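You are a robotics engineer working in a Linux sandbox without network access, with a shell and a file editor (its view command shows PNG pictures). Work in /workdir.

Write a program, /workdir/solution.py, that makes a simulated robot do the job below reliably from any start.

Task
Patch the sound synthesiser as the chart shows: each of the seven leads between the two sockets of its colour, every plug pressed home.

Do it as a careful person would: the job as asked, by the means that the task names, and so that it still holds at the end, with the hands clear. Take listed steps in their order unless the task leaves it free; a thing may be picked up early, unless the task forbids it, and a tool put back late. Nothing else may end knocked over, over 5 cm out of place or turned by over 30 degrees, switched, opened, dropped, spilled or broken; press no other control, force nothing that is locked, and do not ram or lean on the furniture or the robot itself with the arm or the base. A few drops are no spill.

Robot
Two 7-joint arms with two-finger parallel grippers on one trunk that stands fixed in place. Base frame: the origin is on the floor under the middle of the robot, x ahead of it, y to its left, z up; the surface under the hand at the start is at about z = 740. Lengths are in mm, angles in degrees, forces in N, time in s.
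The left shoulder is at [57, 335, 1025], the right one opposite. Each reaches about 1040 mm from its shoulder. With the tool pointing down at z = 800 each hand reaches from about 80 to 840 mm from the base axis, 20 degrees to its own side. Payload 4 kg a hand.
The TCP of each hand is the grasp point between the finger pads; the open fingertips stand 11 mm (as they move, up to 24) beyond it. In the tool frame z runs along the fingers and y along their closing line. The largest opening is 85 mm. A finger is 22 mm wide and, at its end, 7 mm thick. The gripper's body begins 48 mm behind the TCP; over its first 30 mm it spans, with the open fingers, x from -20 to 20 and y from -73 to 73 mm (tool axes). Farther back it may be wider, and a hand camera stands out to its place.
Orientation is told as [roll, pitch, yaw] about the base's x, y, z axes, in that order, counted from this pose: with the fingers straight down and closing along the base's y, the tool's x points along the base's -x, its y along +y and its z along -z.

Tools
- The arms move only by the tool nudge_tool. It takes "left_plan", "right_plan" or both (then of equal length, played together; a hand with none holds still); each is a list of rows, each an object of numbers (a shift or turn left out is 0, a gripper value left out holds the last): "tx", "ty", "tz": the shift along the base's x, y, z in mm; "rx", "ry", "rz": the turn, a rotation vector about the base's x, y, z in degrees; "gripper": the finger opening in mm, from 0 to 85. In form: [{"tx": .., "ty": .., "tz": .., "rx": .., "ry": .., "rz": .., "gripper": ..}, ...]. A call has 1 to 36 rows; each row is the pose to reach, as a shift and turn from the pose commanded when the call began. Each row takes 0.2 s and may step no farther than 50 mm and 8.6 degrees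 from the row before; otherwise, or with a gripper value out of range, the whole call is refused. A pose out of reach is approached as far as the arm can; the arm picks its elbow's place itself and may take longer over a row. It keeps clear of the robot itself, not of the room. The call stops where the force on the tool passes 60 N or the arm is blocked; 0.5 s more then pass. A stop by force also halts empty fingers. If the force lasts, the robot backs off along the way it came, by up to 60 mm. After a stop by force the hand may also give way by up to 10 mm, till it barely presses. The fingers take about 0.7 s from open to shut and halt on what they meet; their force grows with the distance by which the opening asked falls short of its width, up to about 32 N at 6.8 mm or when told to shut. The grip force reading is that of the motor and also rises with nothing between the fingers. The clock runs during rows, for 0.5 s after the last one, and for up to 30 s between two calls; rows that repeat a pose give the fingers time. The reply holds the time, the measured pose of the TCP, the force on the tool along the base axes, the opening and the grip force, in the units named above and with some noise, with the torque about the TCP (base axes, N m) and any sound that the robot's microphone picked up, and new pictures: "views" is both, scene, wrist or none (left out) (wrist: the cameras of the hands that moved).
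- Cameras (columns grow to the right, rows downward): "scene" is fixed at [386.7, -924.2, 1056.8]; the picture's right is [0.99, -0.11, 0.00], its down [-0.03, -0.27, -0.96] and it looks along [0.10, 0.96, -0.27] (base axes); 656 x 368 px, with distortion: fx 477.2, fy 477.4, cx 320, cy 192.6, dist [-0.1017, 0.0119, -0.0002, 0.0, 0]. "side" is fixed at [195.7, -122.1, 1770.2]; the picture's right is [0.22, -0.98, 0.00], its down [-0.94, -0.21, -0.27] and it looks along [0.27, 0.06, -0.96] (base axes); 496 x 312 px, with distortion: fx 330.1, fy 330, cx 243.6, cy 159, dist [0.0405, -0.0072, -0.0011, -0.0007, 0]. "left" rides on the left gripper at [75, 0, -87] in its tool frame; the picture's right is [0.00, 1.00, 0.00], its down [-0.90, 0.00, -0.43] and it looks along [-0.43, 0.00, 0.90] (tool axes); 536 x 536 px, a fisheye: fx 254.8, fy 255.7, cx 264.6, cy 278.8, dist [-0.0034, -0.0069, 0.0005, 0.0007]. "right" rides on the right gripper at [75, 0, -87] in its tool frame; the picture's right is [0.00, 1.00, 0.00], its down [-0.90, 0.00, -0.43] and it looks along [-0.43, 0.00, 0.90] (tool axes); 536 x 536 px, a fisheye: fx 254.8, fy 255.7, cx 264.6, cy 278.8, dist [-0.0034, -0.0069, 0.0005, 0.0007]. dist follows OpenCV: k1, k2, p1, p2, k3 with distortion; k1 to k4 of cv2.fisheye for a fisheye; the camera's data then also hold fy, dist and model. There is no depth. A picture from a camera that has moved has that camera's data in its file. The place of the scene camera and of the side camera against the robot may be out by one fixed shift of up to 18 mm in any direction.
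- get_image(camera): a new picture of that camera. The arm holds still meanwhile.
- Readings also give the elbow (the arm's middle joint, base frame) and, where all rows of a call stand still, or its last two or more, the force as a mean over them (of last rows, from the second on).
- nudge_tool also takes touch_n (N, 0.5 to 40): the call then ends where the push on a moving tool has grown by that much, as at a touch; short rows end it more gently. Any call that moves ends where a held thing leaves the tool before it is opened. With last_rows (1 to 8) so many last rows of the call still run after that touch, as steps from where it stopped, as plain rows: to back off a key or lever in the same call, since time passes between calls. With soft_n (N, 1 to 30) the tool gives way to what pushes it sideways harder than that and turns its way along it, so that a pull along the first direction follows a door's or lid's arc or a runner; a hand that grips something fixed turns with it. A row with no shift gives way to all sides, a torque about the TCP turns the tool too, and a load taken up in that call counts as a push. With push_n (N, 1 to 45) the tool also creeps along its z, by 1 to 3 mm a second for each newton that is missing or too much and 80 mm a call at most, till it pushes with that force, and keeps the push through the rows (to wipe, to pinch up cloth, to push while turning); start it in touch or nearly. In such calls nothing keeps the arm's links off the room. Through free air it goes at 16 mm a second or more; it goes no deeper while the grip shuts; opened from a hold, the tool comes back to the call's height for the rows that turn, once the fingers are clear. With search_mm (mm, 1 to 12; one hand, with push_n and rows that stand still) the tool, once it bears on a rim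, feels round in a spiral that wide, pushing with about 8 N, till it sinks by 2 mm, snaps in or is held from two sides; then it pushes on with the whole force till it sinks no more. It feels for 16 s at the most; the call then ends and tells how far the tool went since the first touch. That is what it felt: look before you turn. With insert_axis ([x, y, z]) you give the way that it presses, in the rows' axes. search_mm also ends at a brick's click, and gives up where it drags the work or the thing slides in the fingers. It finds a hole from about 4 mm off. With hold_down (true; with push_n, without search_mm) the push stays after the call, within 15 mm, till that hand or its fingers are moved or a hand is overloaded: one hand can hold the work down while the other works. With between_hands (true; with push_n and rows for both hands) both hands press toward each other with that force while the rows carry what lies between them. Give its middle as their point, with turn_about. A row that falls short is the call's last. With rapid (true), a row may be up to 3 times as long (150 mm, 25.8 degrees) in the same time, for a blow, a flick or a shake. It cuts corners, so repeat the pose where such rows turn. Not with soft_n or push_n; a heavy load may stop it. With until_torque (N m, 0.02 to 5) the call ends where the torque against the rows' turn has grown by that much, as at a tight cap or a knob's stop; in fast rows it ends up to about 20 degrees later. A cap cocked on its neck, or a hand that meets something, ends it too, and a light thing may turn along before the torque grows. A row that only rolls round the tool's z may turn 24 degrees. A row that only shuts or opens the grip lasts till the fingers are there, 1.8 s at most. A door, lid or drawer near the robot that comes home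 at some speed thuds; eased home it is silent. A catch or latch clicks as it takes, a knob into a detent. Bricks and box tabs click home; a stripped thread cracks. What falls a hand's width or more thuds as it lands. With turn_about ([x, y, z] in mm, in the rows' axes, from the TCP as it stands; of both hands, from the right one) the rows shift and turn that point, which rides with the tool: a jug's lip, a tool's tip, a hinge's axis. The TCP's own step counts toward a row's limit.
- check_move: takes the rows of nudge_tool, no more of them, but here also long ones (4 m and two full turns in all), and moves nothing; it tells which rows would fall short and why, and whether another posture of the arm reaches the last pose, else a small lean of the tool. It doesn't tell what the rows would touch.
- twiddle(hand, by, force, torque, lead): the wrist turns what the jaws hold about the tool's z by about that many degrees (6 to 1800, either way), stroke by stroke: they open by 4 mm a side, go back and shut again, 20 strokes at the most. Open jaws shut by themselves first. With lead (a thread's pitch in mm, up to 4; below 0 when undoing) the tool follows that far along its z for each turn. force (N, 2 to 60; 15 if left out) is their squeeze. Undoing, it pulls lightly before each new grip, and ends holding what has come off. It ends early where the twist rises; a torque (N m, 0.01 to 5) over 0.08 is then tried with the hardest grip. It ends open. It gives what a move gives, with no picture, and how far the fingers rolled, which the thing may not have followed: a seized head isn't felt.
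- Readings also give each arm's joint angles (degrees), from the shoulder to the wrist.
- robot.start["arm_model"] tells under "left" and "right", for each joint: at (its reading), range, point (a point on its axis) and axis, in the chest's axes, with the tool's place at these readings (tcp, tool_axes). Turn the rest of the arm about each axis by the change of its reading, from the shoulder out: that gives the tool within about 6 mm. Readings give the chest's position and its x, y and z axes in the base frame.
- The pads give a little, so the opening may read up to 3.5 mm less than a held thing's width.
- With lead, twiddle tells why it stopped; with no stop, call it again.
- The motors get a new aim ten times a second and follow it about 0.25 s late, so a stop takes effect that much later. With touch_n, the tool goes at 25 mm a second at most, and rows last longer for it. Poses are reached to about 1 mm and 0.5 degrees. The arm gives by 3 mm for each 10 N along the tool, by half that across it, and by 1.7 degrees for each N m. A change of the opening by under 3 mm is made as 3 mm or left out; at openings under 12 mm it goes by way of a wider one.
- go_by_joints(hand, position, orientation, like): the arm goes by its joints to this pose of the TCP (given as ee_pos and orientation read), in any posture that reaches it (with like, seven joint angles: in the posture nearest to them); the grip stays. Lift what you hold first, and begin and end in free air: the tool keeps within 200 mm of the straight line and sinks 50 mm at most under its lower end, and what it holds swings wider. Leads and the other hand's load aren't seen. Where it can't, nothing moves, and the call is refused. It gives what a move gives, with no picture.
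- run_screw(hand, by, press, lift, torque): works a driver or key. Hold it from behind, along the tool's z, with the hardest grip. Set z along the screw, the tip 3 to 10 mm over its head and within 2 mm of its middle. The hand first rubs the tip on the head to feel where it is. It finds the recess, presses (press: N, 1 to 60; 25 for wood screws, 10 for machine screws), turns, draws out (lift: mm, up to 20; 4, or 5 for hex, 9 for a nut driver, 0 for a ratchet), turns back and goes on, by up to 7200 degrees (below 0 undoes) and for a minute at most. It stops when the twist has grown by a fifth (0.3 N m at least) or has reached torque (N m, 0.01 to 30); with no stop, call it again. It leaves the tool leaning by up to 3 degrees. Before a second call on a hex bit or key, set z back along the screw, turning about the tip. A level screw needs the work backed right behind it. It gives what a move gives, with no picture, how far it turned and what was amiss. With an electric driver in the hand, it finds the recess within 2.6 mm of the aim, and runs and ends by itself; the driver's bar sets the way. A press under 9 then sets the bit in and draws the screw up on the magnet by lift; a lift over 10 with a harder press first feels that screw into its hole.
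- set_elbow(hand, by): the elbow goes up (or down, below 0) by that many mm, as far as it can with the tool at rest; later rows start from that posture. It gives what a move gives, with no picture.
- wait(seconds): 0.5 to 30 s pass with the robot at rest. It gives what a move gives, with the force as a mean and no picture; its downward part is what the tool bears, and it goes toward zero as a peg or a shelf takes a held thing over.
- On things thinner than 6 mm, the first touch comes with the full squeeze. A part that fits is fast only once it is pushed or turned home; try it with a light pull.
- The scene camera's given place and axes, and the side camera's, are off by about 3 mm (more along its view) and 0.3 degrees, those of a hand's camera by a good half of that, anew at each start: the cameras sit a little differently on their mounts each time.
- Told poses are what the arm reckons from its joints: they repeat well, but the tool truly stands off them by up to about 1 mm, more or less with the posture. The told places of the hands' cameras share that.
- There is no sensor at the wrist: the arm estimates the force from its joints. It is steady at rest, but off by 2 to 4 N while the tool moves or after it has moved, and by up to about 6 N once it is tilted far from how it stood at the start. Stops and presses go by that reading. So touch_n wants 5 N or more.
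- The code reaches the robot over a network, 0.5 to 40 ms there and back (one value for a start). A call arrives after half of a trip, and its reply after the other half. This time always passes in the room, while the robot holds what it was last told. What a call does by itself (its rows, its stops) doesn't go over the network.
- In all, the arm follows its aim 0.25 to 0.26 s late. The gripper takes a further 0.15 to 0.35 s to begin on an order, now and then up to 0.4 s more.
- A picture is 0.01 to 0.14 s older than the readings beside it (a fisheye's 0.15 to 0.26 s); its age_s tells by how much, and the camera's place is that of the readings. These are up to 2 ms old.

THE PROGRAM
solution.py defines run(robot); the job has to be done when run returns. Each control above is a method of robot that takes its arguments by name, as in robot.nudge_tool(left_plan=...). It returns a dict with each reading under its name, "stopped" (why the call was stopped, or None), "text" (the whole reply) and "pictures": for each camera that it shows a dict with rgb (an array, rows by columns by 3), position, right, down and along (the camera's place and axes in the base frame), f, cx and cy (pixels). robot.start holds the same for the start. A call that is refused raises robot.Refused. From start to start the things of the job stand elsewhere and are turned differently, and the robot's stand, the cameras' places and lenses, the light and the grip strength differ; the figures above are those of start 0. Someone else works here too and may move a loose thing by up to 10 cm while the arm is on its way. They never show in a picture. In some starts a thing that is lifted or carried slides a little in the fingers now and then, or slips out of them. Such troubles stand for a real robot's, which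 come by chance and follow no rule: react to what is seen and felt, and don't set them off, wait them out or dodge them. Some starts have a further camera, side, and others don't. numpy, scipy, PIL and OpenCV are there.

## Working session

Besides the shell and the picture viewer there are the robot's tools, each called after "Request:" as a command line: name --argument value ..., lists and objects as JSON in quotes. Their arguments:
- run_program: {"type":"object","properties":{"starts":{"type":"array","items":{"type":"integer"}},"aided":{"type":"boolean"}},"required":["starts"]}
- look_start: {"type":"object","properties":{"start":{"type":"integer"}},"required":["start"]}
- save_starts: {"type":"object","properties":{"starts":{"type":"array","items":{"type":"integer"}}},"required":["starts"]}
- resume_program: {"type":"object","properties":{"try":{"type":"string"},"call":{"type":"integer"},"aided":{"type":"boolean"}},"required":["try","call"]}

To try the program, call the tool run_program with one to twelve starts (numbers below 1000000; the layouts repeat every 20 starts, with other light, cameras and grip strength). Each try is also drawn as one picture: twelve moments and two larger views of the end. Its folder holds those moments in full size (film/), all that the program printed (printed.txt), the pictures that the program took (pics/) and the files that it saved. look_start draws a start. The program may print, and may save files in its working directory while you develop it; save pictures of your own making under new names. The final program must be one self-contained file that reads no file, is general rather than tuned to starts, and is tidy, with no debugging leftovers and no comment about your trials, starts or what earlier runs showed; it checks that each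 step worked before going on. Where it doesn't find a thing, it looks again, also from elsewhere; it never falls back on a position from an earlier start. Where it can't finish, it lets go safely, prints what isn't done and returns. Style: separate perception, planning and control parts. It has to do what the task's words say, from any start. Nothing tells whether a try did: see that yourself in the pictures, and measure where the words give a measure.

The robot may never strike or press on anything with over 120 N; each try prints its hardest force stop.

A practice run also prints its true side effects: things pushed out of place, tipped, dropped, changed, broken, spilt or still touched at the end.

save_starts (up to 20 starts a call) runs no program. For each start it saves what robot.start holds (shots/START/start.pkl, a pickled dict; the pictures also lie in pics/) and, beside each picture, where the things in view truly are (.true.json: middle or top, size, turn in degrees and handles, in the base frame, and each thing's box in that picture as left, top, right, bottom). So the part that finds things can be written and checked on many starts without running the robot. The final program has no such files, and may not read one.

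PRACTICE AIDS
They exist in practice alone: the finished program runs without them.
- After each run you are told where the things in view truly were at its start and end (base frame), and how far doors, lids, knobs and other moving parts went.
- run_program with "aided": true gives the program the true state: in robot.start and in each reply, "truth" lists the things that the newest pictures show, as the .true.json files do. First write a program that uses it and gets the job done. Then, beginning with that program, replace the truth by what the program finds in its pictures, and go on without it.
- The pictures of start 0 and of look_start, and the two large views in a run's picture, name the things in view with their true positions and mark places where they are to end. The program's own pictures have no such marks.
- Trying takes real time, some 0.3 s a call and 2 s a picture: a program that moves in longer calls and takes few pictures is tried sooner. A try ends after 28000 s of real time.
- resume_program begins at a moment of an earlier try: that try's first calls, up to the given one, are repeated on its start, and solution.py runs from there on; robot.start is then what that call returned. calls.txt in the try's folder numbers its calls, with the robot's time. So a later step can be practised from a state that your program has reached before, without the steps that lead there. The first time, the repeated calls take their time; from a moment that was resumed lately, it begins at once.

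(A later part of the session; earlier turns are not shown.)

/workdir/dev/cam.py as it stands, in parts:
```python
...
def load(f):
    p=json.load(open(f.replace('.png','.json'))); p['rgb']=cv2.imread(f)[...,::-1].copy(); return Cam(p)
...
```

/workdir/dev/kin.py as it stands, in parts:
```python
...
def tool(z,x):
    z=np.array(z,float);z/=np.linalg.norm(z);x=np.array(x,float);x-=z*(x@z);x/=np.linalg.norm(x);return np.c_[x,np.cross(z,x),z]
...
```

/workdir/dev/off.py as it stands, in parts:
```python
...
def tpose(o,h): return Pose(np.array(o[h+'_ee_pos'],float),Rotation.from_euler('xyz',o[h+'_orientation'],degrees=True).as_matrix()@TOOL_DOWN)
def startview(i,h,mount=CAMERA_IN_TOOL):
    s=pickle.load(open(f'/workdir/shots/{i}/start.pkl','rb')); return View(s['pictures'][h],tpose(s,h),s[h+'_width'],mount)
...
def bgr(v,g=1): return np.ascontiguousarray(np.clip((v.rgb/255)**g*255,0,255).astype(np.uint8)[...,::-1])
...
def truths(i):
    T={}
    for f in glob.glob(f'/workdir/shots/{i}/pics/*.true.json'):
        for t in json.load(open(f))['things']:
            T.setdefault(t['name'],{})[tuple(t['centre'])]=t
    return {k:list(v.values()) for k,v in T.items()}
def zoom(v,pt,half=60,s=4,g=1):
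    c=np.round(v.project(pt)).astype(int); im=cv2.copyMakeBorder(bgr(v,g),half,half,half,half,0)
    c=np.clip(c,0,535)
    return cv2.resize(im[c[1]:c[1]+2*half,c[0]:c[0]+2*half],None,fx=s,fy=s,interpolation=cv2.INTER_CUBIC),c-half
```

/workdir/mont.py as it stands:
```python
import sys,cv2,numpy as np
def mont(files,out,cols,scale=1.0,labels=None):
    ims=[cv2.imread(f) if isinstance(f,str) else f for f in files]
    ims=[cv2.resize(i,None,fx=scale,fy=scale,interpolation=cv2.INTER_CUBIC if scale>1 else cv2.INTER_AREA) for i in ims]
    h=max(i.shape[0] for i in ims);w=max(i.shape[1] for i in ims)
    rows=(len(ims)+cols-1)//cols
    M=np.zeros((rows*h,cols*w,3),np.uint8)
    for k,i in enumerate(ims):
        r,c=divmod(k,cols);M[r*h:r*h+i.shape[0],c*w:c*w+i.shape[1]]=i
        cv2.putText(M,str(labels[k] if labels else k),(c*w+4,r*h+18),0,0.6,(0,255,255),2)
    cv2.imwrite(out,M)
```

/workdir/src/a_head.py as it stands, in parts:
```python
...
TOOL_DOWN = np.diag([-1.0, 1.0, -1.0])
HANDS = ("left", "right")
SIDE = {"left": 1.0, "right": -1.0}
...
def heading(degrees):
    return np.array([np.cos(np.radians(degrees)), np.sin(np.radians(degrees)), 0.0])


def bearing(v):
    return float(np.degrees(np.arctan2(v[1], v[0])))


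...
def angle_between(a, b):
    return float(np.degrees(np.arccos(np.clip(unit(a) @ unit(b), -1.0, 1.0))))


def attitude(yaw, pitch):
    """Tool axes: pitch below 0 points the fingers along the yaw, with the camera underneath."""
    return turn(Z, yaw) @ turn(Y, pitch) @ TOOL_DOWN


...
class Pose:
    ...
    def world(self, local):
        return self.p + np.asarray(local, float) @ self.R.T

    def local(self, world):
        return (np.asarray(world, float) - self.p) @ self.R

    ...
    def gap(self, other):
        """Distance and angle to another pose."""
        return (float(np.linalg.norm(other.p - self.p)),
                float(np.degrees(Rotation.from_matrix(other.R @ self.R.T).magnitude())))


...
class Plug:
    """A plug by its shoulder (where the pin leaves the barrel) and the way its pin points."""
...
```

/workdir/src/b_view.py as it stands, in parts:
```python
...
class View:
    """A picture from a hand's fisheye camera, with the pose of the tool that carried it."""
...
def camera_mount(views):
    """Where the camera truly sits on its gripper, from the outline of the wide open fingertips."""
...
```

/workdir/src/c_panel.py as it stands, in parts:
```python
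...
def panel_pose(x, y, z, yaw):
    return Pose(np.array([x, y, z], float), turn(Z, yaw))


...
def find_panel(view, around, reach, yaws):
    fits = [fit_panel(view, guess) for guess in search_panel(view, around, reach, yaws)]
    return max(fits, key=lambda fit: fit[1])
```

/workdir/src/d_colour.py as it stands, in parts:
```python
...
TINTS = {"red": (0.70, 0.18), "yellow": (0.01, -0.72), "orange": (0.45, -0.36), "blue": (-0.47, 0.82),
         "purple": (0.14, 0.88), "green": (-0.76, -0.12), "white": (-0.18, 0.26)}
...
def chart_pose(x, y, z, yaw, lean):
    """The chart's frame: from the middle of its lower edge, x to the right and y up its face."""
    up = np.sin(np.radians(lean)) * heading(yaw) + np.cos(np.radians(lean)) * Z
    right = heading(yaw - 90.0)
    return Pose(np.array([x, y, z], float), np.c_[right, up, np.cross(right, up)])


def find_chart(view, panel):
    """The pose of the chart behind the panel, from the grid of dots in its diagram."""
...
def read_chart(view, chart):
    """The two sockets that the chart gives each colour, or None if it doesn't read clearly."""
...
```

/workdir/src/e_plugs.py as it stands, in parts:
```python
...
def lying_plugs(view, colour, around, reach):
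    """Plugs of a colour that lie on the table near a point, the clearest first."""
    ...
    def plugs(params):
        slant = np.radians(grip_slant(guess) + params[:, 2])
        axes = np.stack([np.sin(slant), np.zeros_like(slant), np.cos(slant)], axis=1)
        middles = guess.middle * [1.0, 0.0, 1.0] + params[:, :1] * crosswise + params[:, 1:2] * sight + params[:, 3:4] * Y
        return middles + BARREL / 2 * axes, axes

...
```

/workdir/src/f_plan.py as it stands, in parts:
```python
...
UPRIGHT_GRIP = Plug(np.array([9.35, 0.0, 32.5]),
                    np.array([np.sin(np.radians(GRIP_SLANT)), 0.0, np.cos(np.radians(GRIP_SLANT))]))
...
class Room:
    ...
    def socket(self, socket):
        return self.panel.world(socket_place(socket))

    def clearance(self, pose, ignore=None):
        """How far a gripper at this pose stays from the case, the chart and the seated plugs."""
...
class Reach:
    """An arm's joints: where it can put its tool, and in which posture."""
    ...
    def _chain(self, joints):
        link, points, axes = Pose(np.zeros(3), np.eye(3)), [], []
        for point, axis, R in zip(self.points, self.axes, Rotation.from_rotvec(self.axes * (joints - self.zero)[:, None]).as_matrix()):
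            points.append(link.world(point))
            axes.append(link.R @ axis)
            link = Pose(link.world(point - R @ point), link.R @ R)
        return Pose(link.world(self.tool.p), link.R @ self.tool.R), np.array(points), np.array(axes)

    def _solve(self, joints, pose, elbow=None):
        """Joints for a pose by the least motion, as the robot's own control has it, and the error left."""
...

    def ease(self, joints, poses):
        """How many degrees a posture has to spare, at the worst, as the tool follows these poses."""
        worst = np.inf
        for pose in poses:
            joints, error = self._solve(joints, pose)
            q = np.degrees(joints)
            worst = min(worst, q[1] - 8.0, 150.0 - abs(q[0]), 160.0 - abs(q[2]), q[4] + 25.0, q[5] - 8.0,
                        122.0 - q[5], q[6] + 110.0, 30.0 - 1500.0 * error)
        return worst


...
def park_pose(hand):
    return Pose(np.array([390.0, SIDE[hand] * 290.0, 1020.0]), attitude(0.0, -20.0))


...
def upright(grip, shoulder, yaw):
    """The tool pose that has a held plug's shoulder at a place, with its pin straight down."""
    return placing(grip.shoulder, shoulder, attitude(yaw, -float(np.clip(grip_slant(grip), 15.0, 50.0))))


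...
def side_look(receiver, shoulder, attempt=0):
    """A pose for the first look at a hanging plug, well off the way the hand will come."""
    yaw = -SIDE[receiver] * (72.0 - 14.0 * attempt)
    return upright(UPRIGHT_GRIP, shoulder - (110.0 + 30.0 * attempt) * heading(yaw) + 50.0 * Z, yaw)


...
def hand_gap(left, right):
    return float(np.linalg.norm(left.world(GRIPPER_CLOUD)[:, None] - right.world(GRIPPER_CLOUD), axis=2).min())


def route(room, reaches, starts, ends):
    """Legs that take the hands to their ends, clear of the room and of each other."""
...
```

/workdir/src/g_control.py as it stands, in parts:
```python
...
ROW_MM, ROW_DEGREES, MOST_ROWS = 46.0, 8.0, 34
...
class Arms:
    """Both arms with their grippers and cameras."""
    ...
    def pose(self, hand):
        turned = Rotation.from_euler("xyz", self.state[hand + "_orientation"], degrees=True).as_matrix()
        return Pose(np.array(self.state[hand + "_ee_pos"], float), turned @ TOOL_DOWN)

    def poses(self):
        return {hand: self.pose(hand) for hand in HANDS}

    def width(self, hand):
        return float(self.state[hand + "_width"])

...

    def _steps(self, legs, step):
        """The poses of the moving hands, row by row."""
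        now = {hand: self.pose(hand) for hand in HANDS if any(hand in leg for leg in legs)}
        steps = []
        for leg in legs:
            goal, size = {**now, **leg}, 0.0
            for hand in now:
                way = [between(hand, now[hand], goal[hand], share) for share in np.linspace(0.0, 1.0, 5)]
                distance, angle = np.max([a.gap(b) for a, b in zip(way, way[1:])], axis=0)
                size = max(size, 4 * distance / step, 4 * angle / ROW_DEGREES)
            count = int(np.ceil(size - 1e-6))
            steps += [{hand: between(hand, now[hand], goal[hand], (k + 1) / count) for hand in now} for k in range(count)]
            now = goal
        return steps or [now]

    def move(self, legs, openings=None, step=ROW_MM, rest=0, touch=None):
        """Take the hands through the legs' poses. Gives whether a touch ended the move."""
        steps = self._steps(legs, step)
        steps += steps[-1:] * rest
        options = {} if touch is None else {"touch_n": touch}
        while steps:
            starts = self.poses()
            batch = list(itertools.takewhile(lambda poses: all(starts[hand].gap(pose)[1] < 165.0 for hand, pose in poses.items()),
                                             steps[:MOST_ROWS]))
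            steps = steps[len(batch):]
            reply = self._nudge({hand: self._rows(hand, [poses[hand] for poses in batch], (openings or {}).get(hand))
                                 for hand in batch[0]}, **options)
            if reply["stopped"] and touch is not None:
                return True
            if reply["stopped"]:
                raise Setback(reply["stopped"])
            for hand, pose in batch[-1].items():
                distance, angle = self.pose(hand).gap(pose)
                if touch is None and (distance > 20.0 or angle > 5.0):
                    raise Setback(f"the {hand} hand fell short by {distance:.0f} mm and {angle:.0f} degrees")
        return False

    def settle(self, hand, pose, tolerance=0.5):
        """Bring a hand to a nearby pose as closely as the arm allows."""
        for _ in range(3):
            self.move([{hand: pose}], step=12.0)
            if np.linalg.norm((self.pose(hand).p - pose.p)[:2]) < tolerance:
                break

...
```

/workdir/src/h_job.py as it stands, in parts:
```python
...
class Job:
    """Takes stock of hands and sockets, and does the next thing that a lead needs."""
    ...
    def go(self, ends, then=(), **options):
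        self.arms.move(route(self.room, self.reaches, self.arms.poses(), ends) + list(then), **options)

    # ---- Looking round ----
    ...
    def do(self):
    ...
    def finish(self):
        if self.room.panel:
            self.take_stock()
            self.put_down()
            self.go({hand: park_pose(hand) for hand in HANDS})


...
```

```bash
cd /workdir && python3 - <<'E'
s=open('src/f_plan.py').read()
s=s.replace('''    return Pose(np.array([390.0, SIDE[hand] * 290.0, 1020.0]), attitude(0.0, -20.0))''','''    return Pose(np.array([430.0, SIDE[hand] * 300.0, 980.0]), attitude(0.0, -10.0))''')
s=s.replace('''    yaw = -SIDE[receiver] * (72.0 - 14.0 * attempt)
    return upright(UPRIGHT_GRIP, shoulder - (110.0 + 30.0 * attempt) * heading(yaw) + 50.0 * Z, yaw)''','''    way = heading(-SIDE[receiver] * (72.0 - 14.0 * attempt))
    return upright(UPRIGHT_GRIP, shoulder - (110.0 + 30.0 * attempt) * way + 50.0 * Z, -SIDE[receiver] * 52.0)''')
s=s.replace('''    def ease(self, joints, poses):''','''    def better_posture(self, joints, poses):
        """A posture at the first pose that follows the others more easily than this one, if that is called for."""
        ease = self._ease(joints, poses)
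        if ease > 6.0:
            return None
        postures = [self.posture(poses[0], swivel)[0] for swivel in (45.0, 30.0, 60.0, 75.0)]
        eases = [min(self._ease(posture, poses), 15.0) for posture in postures]
        return postures[int(np.argmax(eases))] if max(eases) > ease + 4.0 else None

    def _ease(self, joints, poses):''')
open('src/f_plan.py','w').write(s)

s=open('src/g_control.py').read()
s=s.replace('''    def width(self, hand):''','''    def joints(self, hand):
        return np.radians(self.state[hand + "_joint angles"])

    def width(self, hand):''')
s=s.replace('''    def _steps(self, legs, step):''','''    def steps(self, legs, step=ROW_MM):''').replace('self._steps(','self.steps(')
s=s.replace('''    def settle(self''','''    def take_posture(self, hand, joints):
        """Bring the arm into another posture for the pose that it has."""
        try:
            self.state = self.robot.go_by_joints(hand=hand, position=self.state[hand + "_ee_pos"],
                                                 orientation=self.state[hand + "_orientation"], like=np.degrees(joints).tolist())
        except self.robot.Refused as refusal:
            print(f"The {hand} arm keeps its posture: {refusal}")

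    def settle(self''')
open('src/g_control.py','w').write(s)

s=open('src/h_job.py').read()
s=s.replace('''        self.arms.move(route(self.room, self.reaches, self.arms.poses(), ends) + list(then), **options)
''','''        """Take the hands to their ends through free air, in postures that can follow the way."""
        arms = self.arms
        legs = route(self.room, self.reaches, arms.poses(), ends) + list(then)
        steps = arms.steps(legs)[len(arms.steps(legs[:1])) - 1:]
        for hand in ends:
            posture = self.reaches[hand].better_posture(arms.joints(hand), [step[hand] for step in steps])
            if posture is not None:
                arms.move(legs[:1])
                arms.take_posture(hand, posture)
        arms.move(legs, **options)
''')
open('src/h_job.py','w').write(s)
E
cat > dev/mock.py <<'E'
exec(open('dev/off.py').read())
import collections
np.set_printoptions(precision=0)
LAY=json.load(open('dev/layouts.json'))
PATCH={'red': [(0, 0), (1, 0)], 'yellow': [(1, 1), (2, 0)], 'orange': [(2, 1), (3, 0)], 'blue': [(0, 1), (3, 1)], 'purple': [(3, 2), (4, 0)], 'green': [(1, 2), (4, 1)], 'white': [(4, 2), (5, 0)]}
class Mock:
    class Refused(Exception): pass
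    def __init__(s,i):
        s.start=pickle.load(open(f'shots/{i}/start.pkl','rb')); s.i=i
        s.R={h:Reach(h,s.start['arm_model'][h],np.array(s.start['chest position'])) for h in HANDS}
        s.q={h:np.radians(s.start[h+'_joint angles']) for h in HANDS}; s.w=dict.fromkeys(HANDS,85.); s.t=0; s.notes=[]; s.where=''; s.n=0; s.gbj=[]; s.cmd={h:tpose(s.start,h) for h in HANDS}
        s.mingap=(1e9,'')
    def state(s):
        o=dict(stopped=None,time=s.t)
        for h in HANDS:
            T=s.cmd[h]; o[h+'_ee_pos']=T.p.tolist(); o[h+'_orientation']=Rotation.from_matrix(T.R@TOOL_DOWN.T).as_euler('xyz',degrees=True).tolist()
            o[h+'_joint angles']=np.degrees(s.q[h]).tolist(); o[h+'_width']=s.w[h]; o[h+'_contact_force']=[0,0,0]
        return o
    def links(s,h):
        T,P,A=s.R[h]._chain(s.q[h]); f=np.linspace(0,1,7)[:,None]
        return np.r_[P[1]+f*(P[3]-P[1]),P[3]+f*(P[5]-P[3]),P[5]+f*(T.world(-130*Z)-P[5])]
    def nudge_tool(s,**k):
        s.n+=1; st=dict(s.cmd); N=0
        hs=[h for h in HANDS if h+'_plan' in k]; N=len(k[hs[0]+'_plan'])
        for j in range(N):
            for h in hs:
                r=k[h+'_plan'][j]
                T=Pose(st[h].p+[r.get(a,0) for a in('tx','ty','tz')],Rotation.from_rotvec([r.get(a,0) for a in('rx','ry','rz')],degrees=True).as_matrix()@st[h].R)
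                d,a=s.cmd[h].gap(T); assert d<50 and a<8.6,(d,a)
                s.q[h],e=s.R[h]._solve(s.q[h],T); s.cmd[h]=T
                if e>0.03: s.notes.append(f'{s.where} {h} short {e:.2f} {T.p} {np.degrees(s.q[h])}'); s.cmd[h]=s.R[h]._chain(s.q[h])[0]
                if 'gripper' in r: s.w[h]=r['gripper'] or 11.2
                c=s.job.room.clearance(T) if s.job.room.panel else 99
                if c<(-1 if s.where.startswith(('plug_in','pick_up')) else 5): s.notes.append(f'{s.where} {h} clearance {c:.0f} {T.p}')
            g=min(np.linalg.norm(s.links('left')[:,None]-s.links('right'),axis=2).min()-100,hand_gap(**s.cmd))
            if g<s.mingap[0]: s.mingap=(g,s.where)
        s.t+=0.2*N+0.5
        return s.state()
    def go_by_joints(s,hand,position,orientation,like):
        q,e=s.R[hand]._solve(np.radians(like),s.cmd[hand]); s.t+=2
        dev=max(s.R[hand]._chain(s.q[hand]+f*(q-s.q[hand]))[0].gap(s.cmd[hand])[0] for f in (.25,.5,.75))
        s.gbj.append(f"{s.where}:{hand[0]}:{dev:.0f}"); s.q[hand]=q
        if e>0.02: s.notes.append(f'{s.where} gbj fails')
        return s.state()
def sim(i):
    L=LAY[str(i)]; m=Mock(i); job=Job(m); m.job=job; g=globals()
    job.room.panel=panel_pose(*L['panel']); ch=chart_pose(*L['chart'])
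    class V: position=np.zeros(3)
    Arms.look=lambda s,h:V
    g['find_chart']=lambda *a:ch; g['read_chart']=lambda *a:PATCH
    g['lying_plugs']=lambda v,c,around,reach:[p for p in (Plug(np.array(x[:3]),np.array(x[3:]),1.) for x in L['plugs'][c]) if reach>300 or np.linalg.norm(p.middle-around)<reach]
    g['clutter_beside']=lambda *a:0
    g['hanging_plug']=lambda v,c,around,r:Plug(around+([-10,5,-20] if len(v)==1 else [0,0,-13]),-Z,1.)
    g['held_plug']=lambda o,c,gs,other=None:Plug(gs.shoulder,gs.axis,1.)
    g['standing_plug']=lambda *a:(0,1.)
    Job.panel_in=lambda s,v:s.room.panel
    Job.enter=lambda s,c,h,so,yaw:(s.arms.move([{h:upright(s.grips[h],s.room.socket(so),yaw)}]) or s.arms.pose(h),False)
    Arms.press=lambda s,h,f,search=None:(s.pose(h),True)
    for n in 'study_chart survey pick_up hand_over gauge put_down plug_in unplug inspect finish'.split():
        def mk(n,f):
            def w(*a):
                m.where=n+('/'+a[0][:3] if a and isinstance(a[0],str) else ''); return f(*a)
            return w
        setattr(job,n,mk(n,getattr(job,n)))
    job.find_synthesiser=lambda:None
    try: job.do(); job.finish()
    except Setback as e: print('STOP',e)
    seen=collections.OrderedDict()
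    for n in m.notes: seen.setdefault(' '.join(n.split()[:3]),n)
    print(i,f't {m.t:.0f} calls {m.n} seated {len(job.room.seated)} gap {m.mingap[0]:.0f} {m.mingap[1]} gbj',*m.gbj)
    for n in list(seen.values())[:6]: print('    ',n)
if __name__=='__main__':
    for i in map(int,sys.argv[1:]): sim(i)
E
cat > dev/lay.py <<'E'
exec(open('dev/off.py').read())
out={}
for i in range(20):
    vs=[]
    for h in HANDS: vs.append(startview(i,h,camera_mount([startview(i,h)])))
    P,q=max((find_panel(v,(520.,-50.),220.,np.arange(-40,41,2.5)) for v in vs),key=lambda f:f[1])
    T=truths(i); plugs={}
    for c in TINTS:
        if c+' plug' in T:
            plugs[c]=[]
            for t in T[c+' plug']:
                ax=heading(t.get('turn',t.get('yaw',0))); plugs[c].append(np.r_[np.array(t['centre'])+10*ax,ax].tolist())
        else:
            f=max((lying_plugs(v,c,v.position,400.)[:2] for v in vs),key=lambda f:sum(p.score for p in f))
            plugs[c]=[np.r_[p.shoulder,p.axis].tolist() for p in f]
    yaw=bearing(P.R[:,0])
    out[i]=dict(panel=[*P.p[:2],785.,yaw],chart=[*P.world((200,-40,0))[:2],740.,yaw,27.],plugs=plugs)
    print(i,P.p,round(yaw),q,{c:len(p) for c,p in plugs.items() if len(p)!=2})
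print([k for k in T], T['red plug'][0])
json.dump(out,open('dev/layouts.json','w'))
E
time python3 dev/lay.py
```

```text
0 [560.36 -68.9  784.1 ] -1 0.9927272727272727 {}
1 [441.22 -90.38 784.22] -2 0.9963636363636363 {}
2 [606.07 -48.18 785.69] 1 0.9387755102040817 {}
3 [ 529.56 -113.94  784.51] 8 0.9890909090909091 {}
4 [487.76 -62.16 782.91] 10 0.9781818181818182 {}
5 [ 498.56 -104.85  785.34] -4 0.8690909090909091 {}
6 [ 586.77 -165.31  786.37] -2 0.9963636363636363 {}
7 [530.58  40.96 784.58] 6 0.88 {}
8 [518.88  12.   783.36] -1 0.9818181818181818 {}
9 [ 465.77 -114.17  783.63] 8 0.9963636363636363 {}
10 [468.22 -61.9  784.92] 0 0.9527272727272728 {}
11 [525.57 -63.68 784.38] -2 1.0 {}
12 [433.74   6.5  784.88] 7 1.0 {}
13 [ 465.1  -105.98  785.74] 2 1.0 {}
14 [543.39 -97.26 783.92] -4 0.9927272727272727 {}
15 [548.46  16.89 784.83] 1 0.96 {}
16 [522.65 -55.17 782.88] 0 0.8363636363636363 {}
17 [619.1   61.54 784.67] 5 1.0 {}
18 [ 568.47 -115.2   786.43] -4 0.7949790794979079 {}
19 [ 539.83 -156.08  783.7 ] -7 0.8577405857740585 {}
['red patch lead', 'red plug', 'yellow patch lead', 'yellow plug', 'green patch lead', 'green plug', 'blue patch lead', 'blue plug', 'orange patch lead', 'orange plug', 'purple patch lead'] {'name': 'red plug', 'centre': [576.0, 132.0, 746.0], 'size': [11.0, 11.0, 48.0], 'yaw': 170.0, 'tilt': 90, 'foot_top_z': [740.0, 751.0], 'box': [259, 243, 292, 253]}
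real	1m0.130s
user	0m58.465s
sys	0m1.649s
```

```bash
cd /workdir && (python3 dev/mock.py 0 1 2 3 4 5 6 7 8 9 > /tmp/m1.txt 2>&1 & python3 dev/mock.py 10 11 12 13 14 15 16 17 18 19 > /tmp/m2.txt 2>&1; wait); cat /tmp/m1.txt /tmp/m2.txt | cut -c1-330 | head -70
```

```text
0 t 342 calls 214 seated 14 gap 44 plug_in/ora gbj hand_over/red:r:28 hand_over/red:l:5 gauge/yel:l:3 hand_over/blu:l:8 hand_over/pur:l:2 hand_over/gre:r:13 hand_over/whi:l:8
1 t 351 calls 218 seated 14 gap 42 plug_in/pur gbj survey:l:16 hand_over/red:r:5 hand_over/yel:l:2 hand_over/blu:l:5 gauge/blu:r:13 hand_over/pur:l:5 plug_in/pur:r:17 pick_up/gre:l:21 hand_over/gre:l:8 hand_over/whi:l:3 plug_in/whi:r:24
     plug_in/pur right short 0.03 [ 373. -226.  924.] [-74.  24. -93. 144.  68.  12. 138.]
     plug_in/gre right short 0.05 [ 414. -178.  837.] [-20.  64. -87. 144. 109.  79.  65.]
     plug_in/whi right short 0.04 [ 365. -306.  922.] [-95.  31. -97. 144.  49.  15. 170.]
2 t 340 calls 215 seated 14 gap 42 plug_in/yel gbj study_chart:l:224 study_chart:r:12 plug_in/red:l:38 hand_over/ora:r:17 plug_in/ora:l:17 hand_over/pur:l:3 hand_over/pur:r:9 plug_in/whi:l:14
3 t 339 calls 212 seated 14 gap 34 plug_in/red gbj hand_over/red:l:28 gauge/yel:r:23 gauge/ora:l:4 gauge/blu:r:16 hand_over/pur:l:11
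4 t 344 calls 216 seated 14 gap 32 plug_in/whi gbj study_chart:r:13 hand_over/red:l:18 hand_over/red:l:5 hand_over/yel:r:2 gauge/yel:r:3 hand_over/blu:l:6 gauge/blu:r:16 hand_over/gre:l:5 hand_over/whi:l:4
5 t 342 calls 213 seated 14 gap 46 plug_in/red gbj study_chart:r:107 hand_over/red:l:27 hand_over/red:r:11 plug_in/yel:l:17 hand_over/pur:l:6 hand_over/whi:l:3
6 t 332 calls 211 seated 14 gap 42 study_chart gbj hand_over/red:l:3 hand_over/red:r:53 hand_over/pur:l:3 hand_over/gre:r:16
7 t 338 calls 215 seated 14 gap 38 plug_in/whi gbj study_chart:l:108 study_chart:r:18 gauge/red:l:16 hand_over/yel:l:7 gauge/yel:r:10 gauge/blu:r:11 hand_over/pur:l:5 hand_over/gre:r:4
8 t 338 calls 217 seated 14 gap 44 plug_in/ora gbj study_chart:r:5 hand_over/red:l:12 gauge/red:l:11 gauge/red:r:6 hand_over/yel:l:6 hand_over/ora:r:2 gauge/ora:r:6 gauge/blu:r:7 hand_over/gre:r:5 hand_over/whi:l:15
red lead: no plug of the lead lies within reach
red lead: no plug of the lead lies within reach
red lead: no plug of the lead lies within reach
red lead: no plug of the lead lies within reach
red lead: no plug of the lead lies within reach
red lead: no plug of the lead lies within reach
red lead: no plug of the lead lies within reach
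red lead: no plug of the lead lies within reach
red lead: no plug of the lead lies within reach
red lead: no plug of the lead lies within reach
red lead: no plug of the lead lies within reach
red lead: no plug of the lead lies within reach
red lead: no plug of the lead lies within reach
red lead: no plug of the lead lies within reach
red lead: no plug of the lead lies within reach
red lead: no plug of the lead lies within reach
red lead: no plug of the lead lies within reach
red lead: no plug of the lead lies within reach
red lead: no plug of the lead lies within reach
red lead: no plug of the lead lies within reach
red lead: no plug of the lead lies within reach
red lead: no plug of the lead lies within reach
red lead: no plug of the lead lies within reach
red lead: no plug of the lead lies within reach
red lead: no plug of the lead lies within reach
red lead: no plug of the lead lies within reach
red lead: no plug of the lead lies within reach
red lead: no plug of the lead lies within reach
red lead: no plug of the lead lies within reach
red lead: no plug of the lead lies within reach
red lead: no plug of the lead lies within reach
red lead: no plug of the lead lies within reach
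red lead: no plug of the lead lies within reach
red lead: no plug of the lead lies within reach
red lead: no plug of the lead lies within reach
red lead: no plug of the lead lies within reach
red lead: no plug of the lead lies within reach
red lead: no plug of the lead lies within reach
red lead: no plug of the lead lies within reach
red lead: no plug of the lead lies within reach
red lead: no plug of the lead lies within reach
red lead: no plug of the lead lies within reach
red lead: no plug of the lead lies within reach
red lead: no plug of the lead lies within reach
red lead: no plug of the lead lies within reach
red lead: no plug of the lead lies within reach
red lead: no plug of the lead lies within reach
red lead: no plug of the lead lies within reach
red lead: no plug of the lead lies within reach
red lead: no plug of the lead lies within reach
red lead: no plug of the lead lies within reach
red lead: no plug of the lead lies within reach
red lead: no plug of the lead lies within reach
red lead: no plug of the lead lies within reach
red lead: no plug of the lead lies within reach
red lead: no plug of the lead lies within reach
red lead: no plug of the lead lies within reach
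red lead: no plug of the lead lies within reach
```

```bash
cd /workdir && cat /tmp/m1.txt /tmp/m2.txt | uniq -c | cut -c1-250 | tail -n +13 | head -50; python3 -c "
import json;L=json.load(open('dev/layouts.json'));print(L['9']['plugs']['red'],L['9']['panel'],L['9']['chart'])"
```

```text
     90 red lead: no plug of the lead lies within reach
      1 9 t 385 calls 276 seated 12 gap 35 plug_in/blu gbj pick_up/yel:l:21 hand_over/yel:r:2 hand_over/yel:r:28 gauge/yel:r:1 hand_over/ora:l:5 gauge/blu:r:9 hand_over/pur:l:10
      1 10 t 339 calls 212 seated 14 gap 43 plug_in/gre gbj hand_over/red:l:20 hand_over/red:r:9 plug_in/red:l:17 plug_in/blu:r:3 hand_over/pur:l:14
      1 11 t 340 calls 215 seated 14 gap 45 plug_in/pur gbj study_chart:r:6 hand_over/red:l:21 hand_over/red:r:5 plug_in/yel:l:22 gauge/ora:r:9 hand_over/pur:l:2 hand_over/pur:r:16 hand_over/whi:r:10
      1 12 t 340 calls 215 seated 14 gap 32 plug_in/whi gbj study_chart:l:11 study_chart:r:11 hand_over/yel:l:10 gauge/yel:r:7 gauge/blu:r:8 plug_in/pur:r:5 hand_over/gre:r:3 plug_in/whi:r:12
      1      plug_in/pur gbj fails
      1      plug_in/whi right short 0.05 [ 370. -213.  922.] [-69.  16. -90. 144.  67.   9. 129.]
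      1 13 t 337 calls 213 seated 14 gap 42 plug_in/red gbj hand_over/red:l:31 hand_over/red:r:12 hand_over/blu:l:3 hand_over/blu:r:9 hand_over/pur:l:2 hand_over/pur:r:6
      1 14 t 331 calls 212 seated 14 gap 46 plug_in/yel gbj hand_over/red:l:19 hand_over/red:r:38 gauge/ora:r:5 gauge/blu:r:19 hand_over/pur:l:13
      1 15 t 342 calls 217 seated 14 gap 42 plug_in/whi gbj study_chart:r:20 hand_over/red:l:5 gauge/red:l:5 hand_over/yel:r:6 gauge/yel:l:1 hand_over/ora:l:6 plug_in/ora:r:10 pick_up/pur:r:21 gauge/gre:l:17 gauge/whi:l:1
      1 16 t 338 calls 213 seated 14 gap 43 plug_in/red gbj hand_over/red:r:5 hand_over/red:l:6 hand_over/yel:l:7 gauge/blu:r:11 hand_over/pur:l:11
      1 17 t 355 calls 217 seated 14 gap 37 plug_in/red gbj study_chart:l:95 study_chart:r:13 gauge/red:l:23 hand_over/yel:r:6 plug_in/yel:l:29 hand_over/ora:l:1 pick_up/pur:r:30 hand_over/gre:l:3 hand_over/whi:r:8
      1 18 t 345 calls 215 seated 14 gap 46 plug_in/whi gbj study_chart:r:99 hand_over/red:l:32 plug_in/red:l:28 hand_over/yel:r:5 gauge/yel:r:37 plug_in/blu:l:55 hand_over/whi:r:11 gauge/whi:l:6
      1      hand_over/red left short 0.04 [ 649.   90. 1103.] [ 23.  57. -22.   4.  26. 116.  81.]
      1 19 t 335 calls 212 seated 14 gap 47 study_chart gbj study_chart:r:93 hand_over/red:l:31 hand_over/red:r:11 gauge/blu:r:19 plug_in/whi:l:15
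[[631.151922469878, 78.26351822333069, 746.0, -0.984807753012208, -0.17364817766693028, 0.0], [692.848077530122, 88.73648177666931, 746.0, 0.984807753012208, 0.17364817766693033, 0.0]] [465.7728626793548, -114.17382645036423, 785.0, 7.952159999999999] [669.3834968488899, -126.11994101032721, 740.0, 7.952159999999999, 27.0]
```

```bash
cd /workdir && cat >> dev/off.py <<'E'
def load(run):
    """views by call number"""
    d=glob.glob(f'/workdir/runs/{run}*')[0] if '_' not in run else f'/workdir/runs/{run}'
    log=pickle.load(open(d+'/log.pkl','rb')); st=log[0][2]; M={}
    dec=lambda p:{**p,'rgb':cv2.imdecode(p['rgb'],1) if np.ndim(p['rgb'])<3 else p['rgb']}
    for h in HANDS: M[h]=camera_mount([View(dec(st['pictures'][h]),tpose(st,h),st[h+'_width'])])
    def view(i):
        n,k,o=log[i]; h=k['camera']; last=[x[2] for x in log[:i] if 'left_ee_pos' in x[2]][-1]
        v=View(dec(o['pictures'][h]),tpose(last,h),last[h+'_width'],M[h]); v.hand=h; v.truth=o.get('truth'); return v
    return log,view
def sheet(run,calls,name='v/a.png',cols=3,scale=0.8,g=0.7):
    log,view=load(run); ims=[]
    for i in calls:
        if log[i][0]!='get_image': continue
        v=view(i); im=cv2.resize(bgr(v,g),None,fx=scale,fy=scale,interpolation=cv2.INTER_AREA); cv2.putText(im,f'{i} {v.hand[0]}',(4,18),0,.6,(0,255,255),1); ims.append(im)
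    while len(ims)%cols: ims.append(0*ims[0])
    cv2.imwrite(name,np.vstack([np.hstack(ims[k:k+cols]) for k in range(0,len(ims),cols)]))
E
cat > sh.py <<'E'
import sys
exec(open('/workdir/dev/off.py').read())
calls=[]
for a in sys.argv[2:]:
    calls+=list(range(int(a.split('-')[0]),int(a.split('-')[-1])+1))
sheet(sys.argv[1],calls)
E
python3 sh.py 012_start5 59-76
```

```text
(no output)
```

View /workdir/v/a.png

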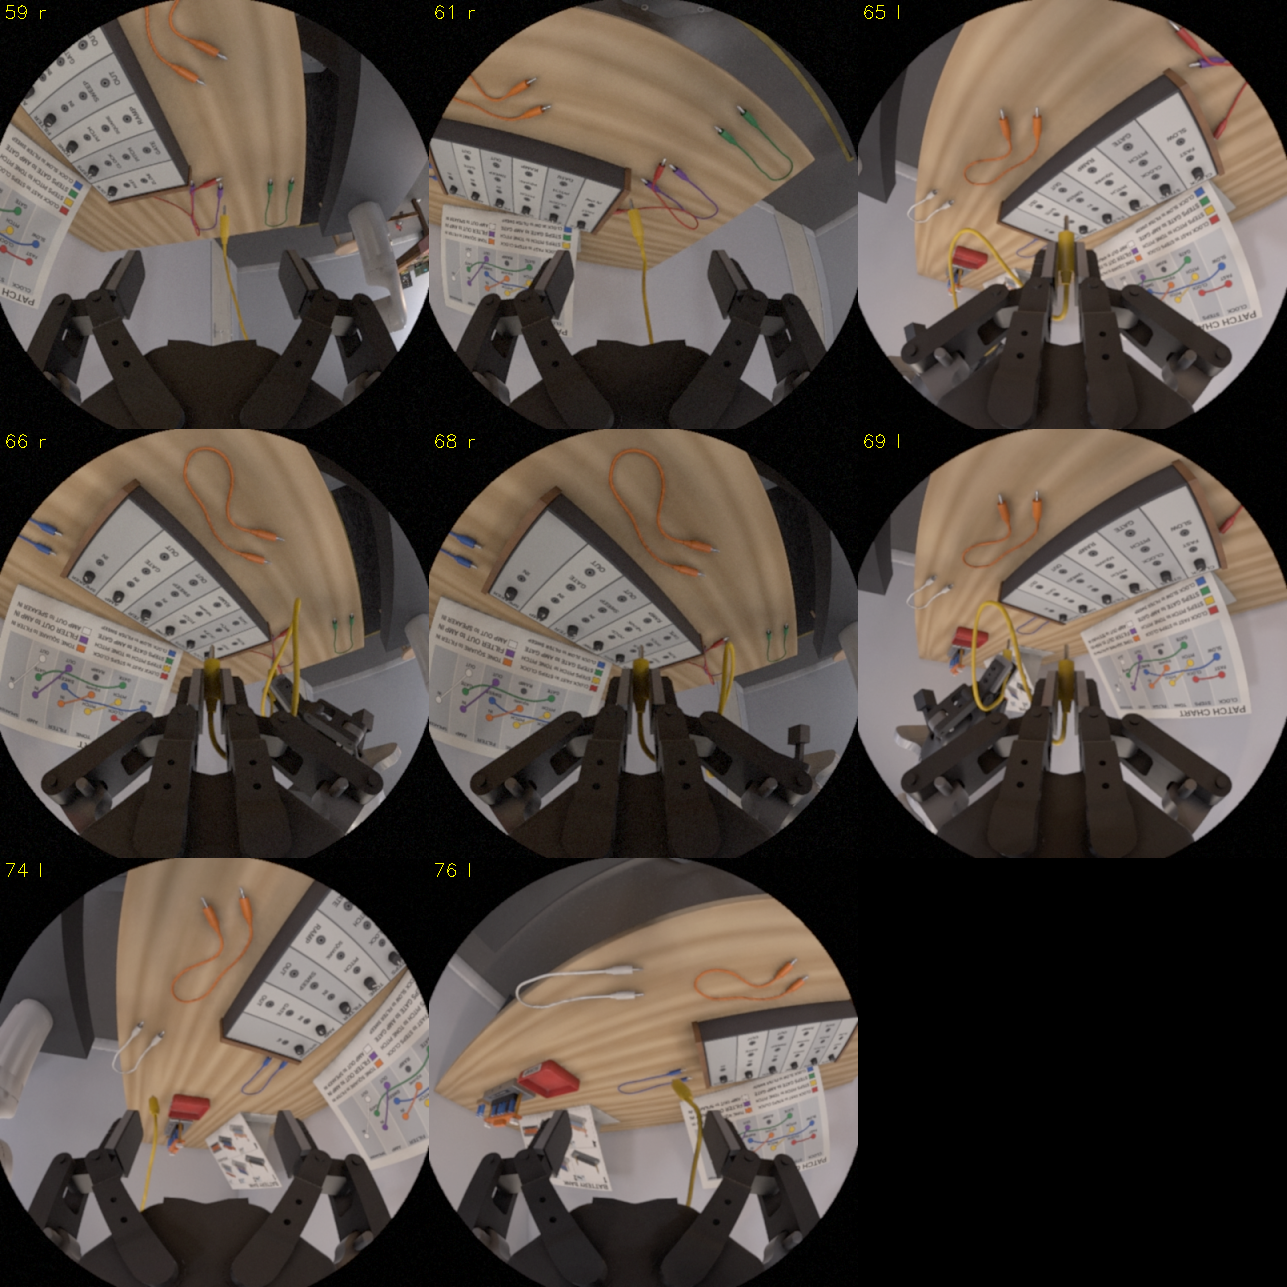

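```bash
cd /workdir && cat > dev/g1.py <<'E'
exec(open('dev/off.py').read())
log,view=load('012_start5'); ims=[]
for a,b in ((65,66),(68,69)):
    own,oth=view(a),view(b)
    pt=own.tool.world(UPRIGHT_GRIP.middle)
    print(np.linalg.norm(pt-oth.position),angle_between(pt-oth.position,oth.axes[2]),angle_between(pt-oth.position,own.tool.R[:,1]), own.tool.local(oth.position))
    ims.append(np.hstack([zoom(own,pt,55,5,0.6)[0],zoom(oth,pt,55,5,0.6)[0]]))
cv2.imwrite('v/a.png',np.vstack(ims))
E
python3 dev/g1.py
```

```text
224.30638880738465 19.295727644852445 34.24664558469665 [-124.26 -185.42   17.33]
230.3834875807267 17.743712072994164 150.63960990309633 [-108.48  200.79   45.88]
```

View /workdir/v/a.png

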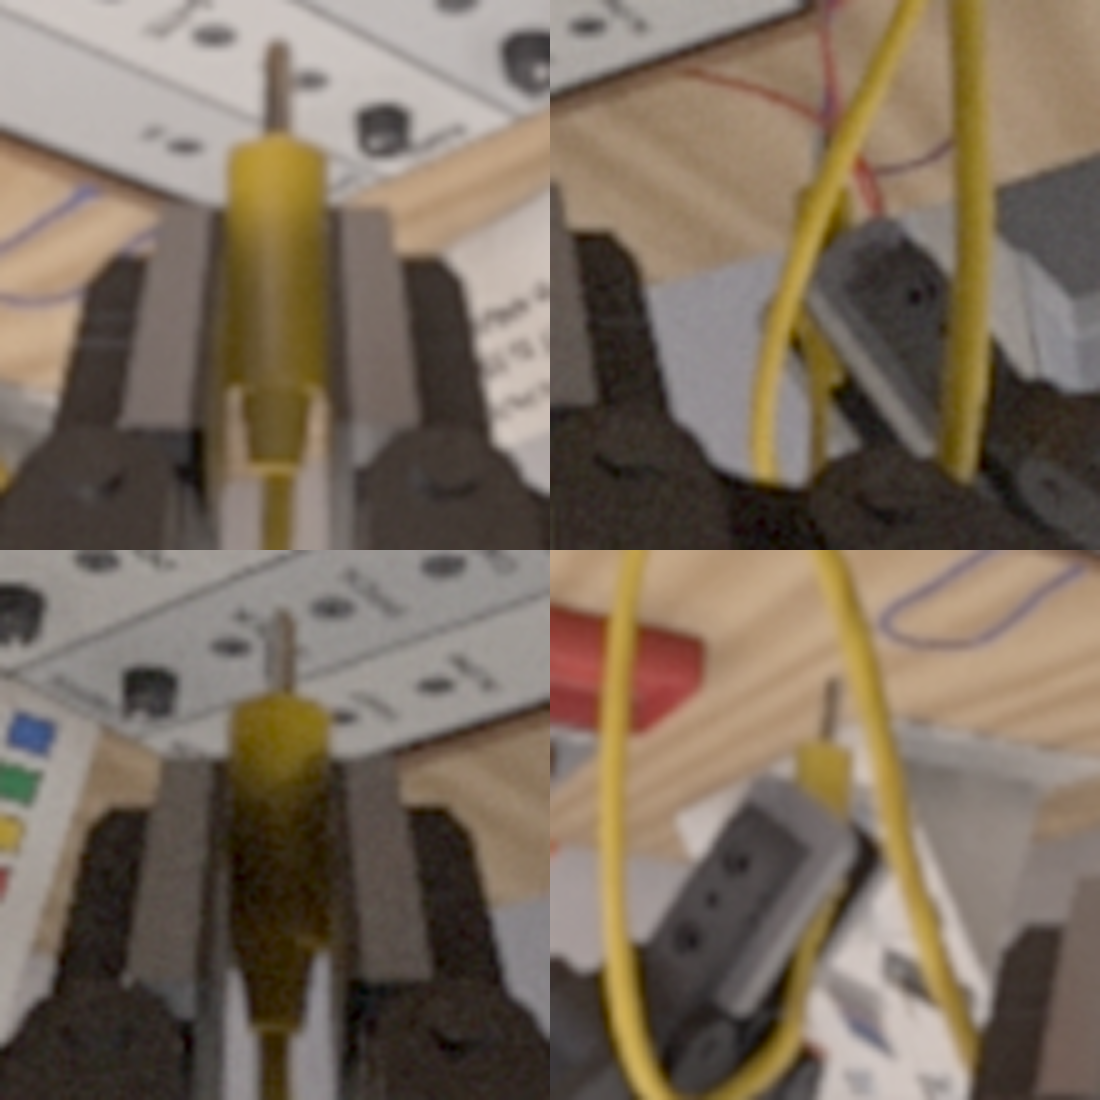

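```bash
cd /workdir && python3 - <<'E'
import cv2,numpy as np,glob
a=cv2.imread('shots/9/pics/000_scene.png'); b=cv2.imread('shots/9/pics/000_left.png')
a=cv2.resize(a,None,fx=536/368,fy=536/368)[:536]
cv2.imwrite('v/a.png',np.hstack([a,b]))
E
cat > dev/g2.py <<'E'
exec(open('dev/off.py').read())
L=json.load(open('dev/layouts.json'))
for i in range(20):
    P=panel_pose(*L[str(i)]['panel'])
    out=[]
    for h in HANDS:
        v=startview(i,h); c=find_chart(v,P); out.append(f"{P.local(c.p)} {bearing(c.R[:,0])+90-bearing(P.R[:,0]):.0f} {'ok' if read_chart(v,c) else ''}")
    print(i,*out)
E
python3 dev/g2.py | head -20
```

```text
0 [167.06 -35.83 -51.  ] 25  [184.91  86.01 -45.5 ] 6 
1 [157.85 123.92 -44.  ] 28  [ 239.85 -164.16  -45.  ] 15 
2 [142.12 185.33 -36.5 ] -5  [239.79  63.19 -39.5 ] 50 
3 [207.67 105.45 -48.  ] -13  [ 78.62 -34.45 -36.  ] 38 
4 [175.92  56.8  -52.  ] -10  [168.4   61.55 -55.5 ] -10 
5 [248.44  49.54 -52.  ] -41  [ 63.13 -94.06 -46.  ] 42 
6 [ 97.08  17.62 -39.  ] -1  [138.11 148.65 -39.  ] 17 
7 [221.56  55.05 -52.  ] 7  [ 189.48 -139.12  -48.  ] 1 
8 [284.03  41.94 -43.5 ] -22  [ 221.94 -184.09  -43.  ] 11 
9 [171.11 -87.42 -44.5 ] -18  [ 157.13 -147.15  -48.5 ] -18 
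10 [ 240.02 -183.96  -39.5 ] -10  [235.04 -49.02 -52.  ] 44 
11 [187.08  29.2  -50.5 ] 10  [173.94 -14.06 -45.  ] -3 
12 [206.01 -55.76 -45.  ] -13  [203.72 -53.92 -42.5 ] -13 
13 [171.92 -47.   -45.5 ] -11  [171.84 -45.79 -43.5 ] -11 
14 [162.94  72.64 -41.  ] 11  [197.81  54.29 -37.5 ] -46 
15 [ 257.94 -243.65  -28.  ] 43  [127.93 172.31 -31.5 ] 4 
16 [ 230.03 -137.02  -46.  ] 20  [166.01 -90.98 -44.  ] -20 
17 [104.35  16.06 -58.  ] -11  [ 59.91  35.   -46.5 ] 43 
18 [173.67  32.32 -33.  ] 17  [192.68 -62.95 -46.5 ] 15 
19 [195.09  91.35 -45.5 ] 10  [ 198.13 -125.22  -44.5 ] 38 
```

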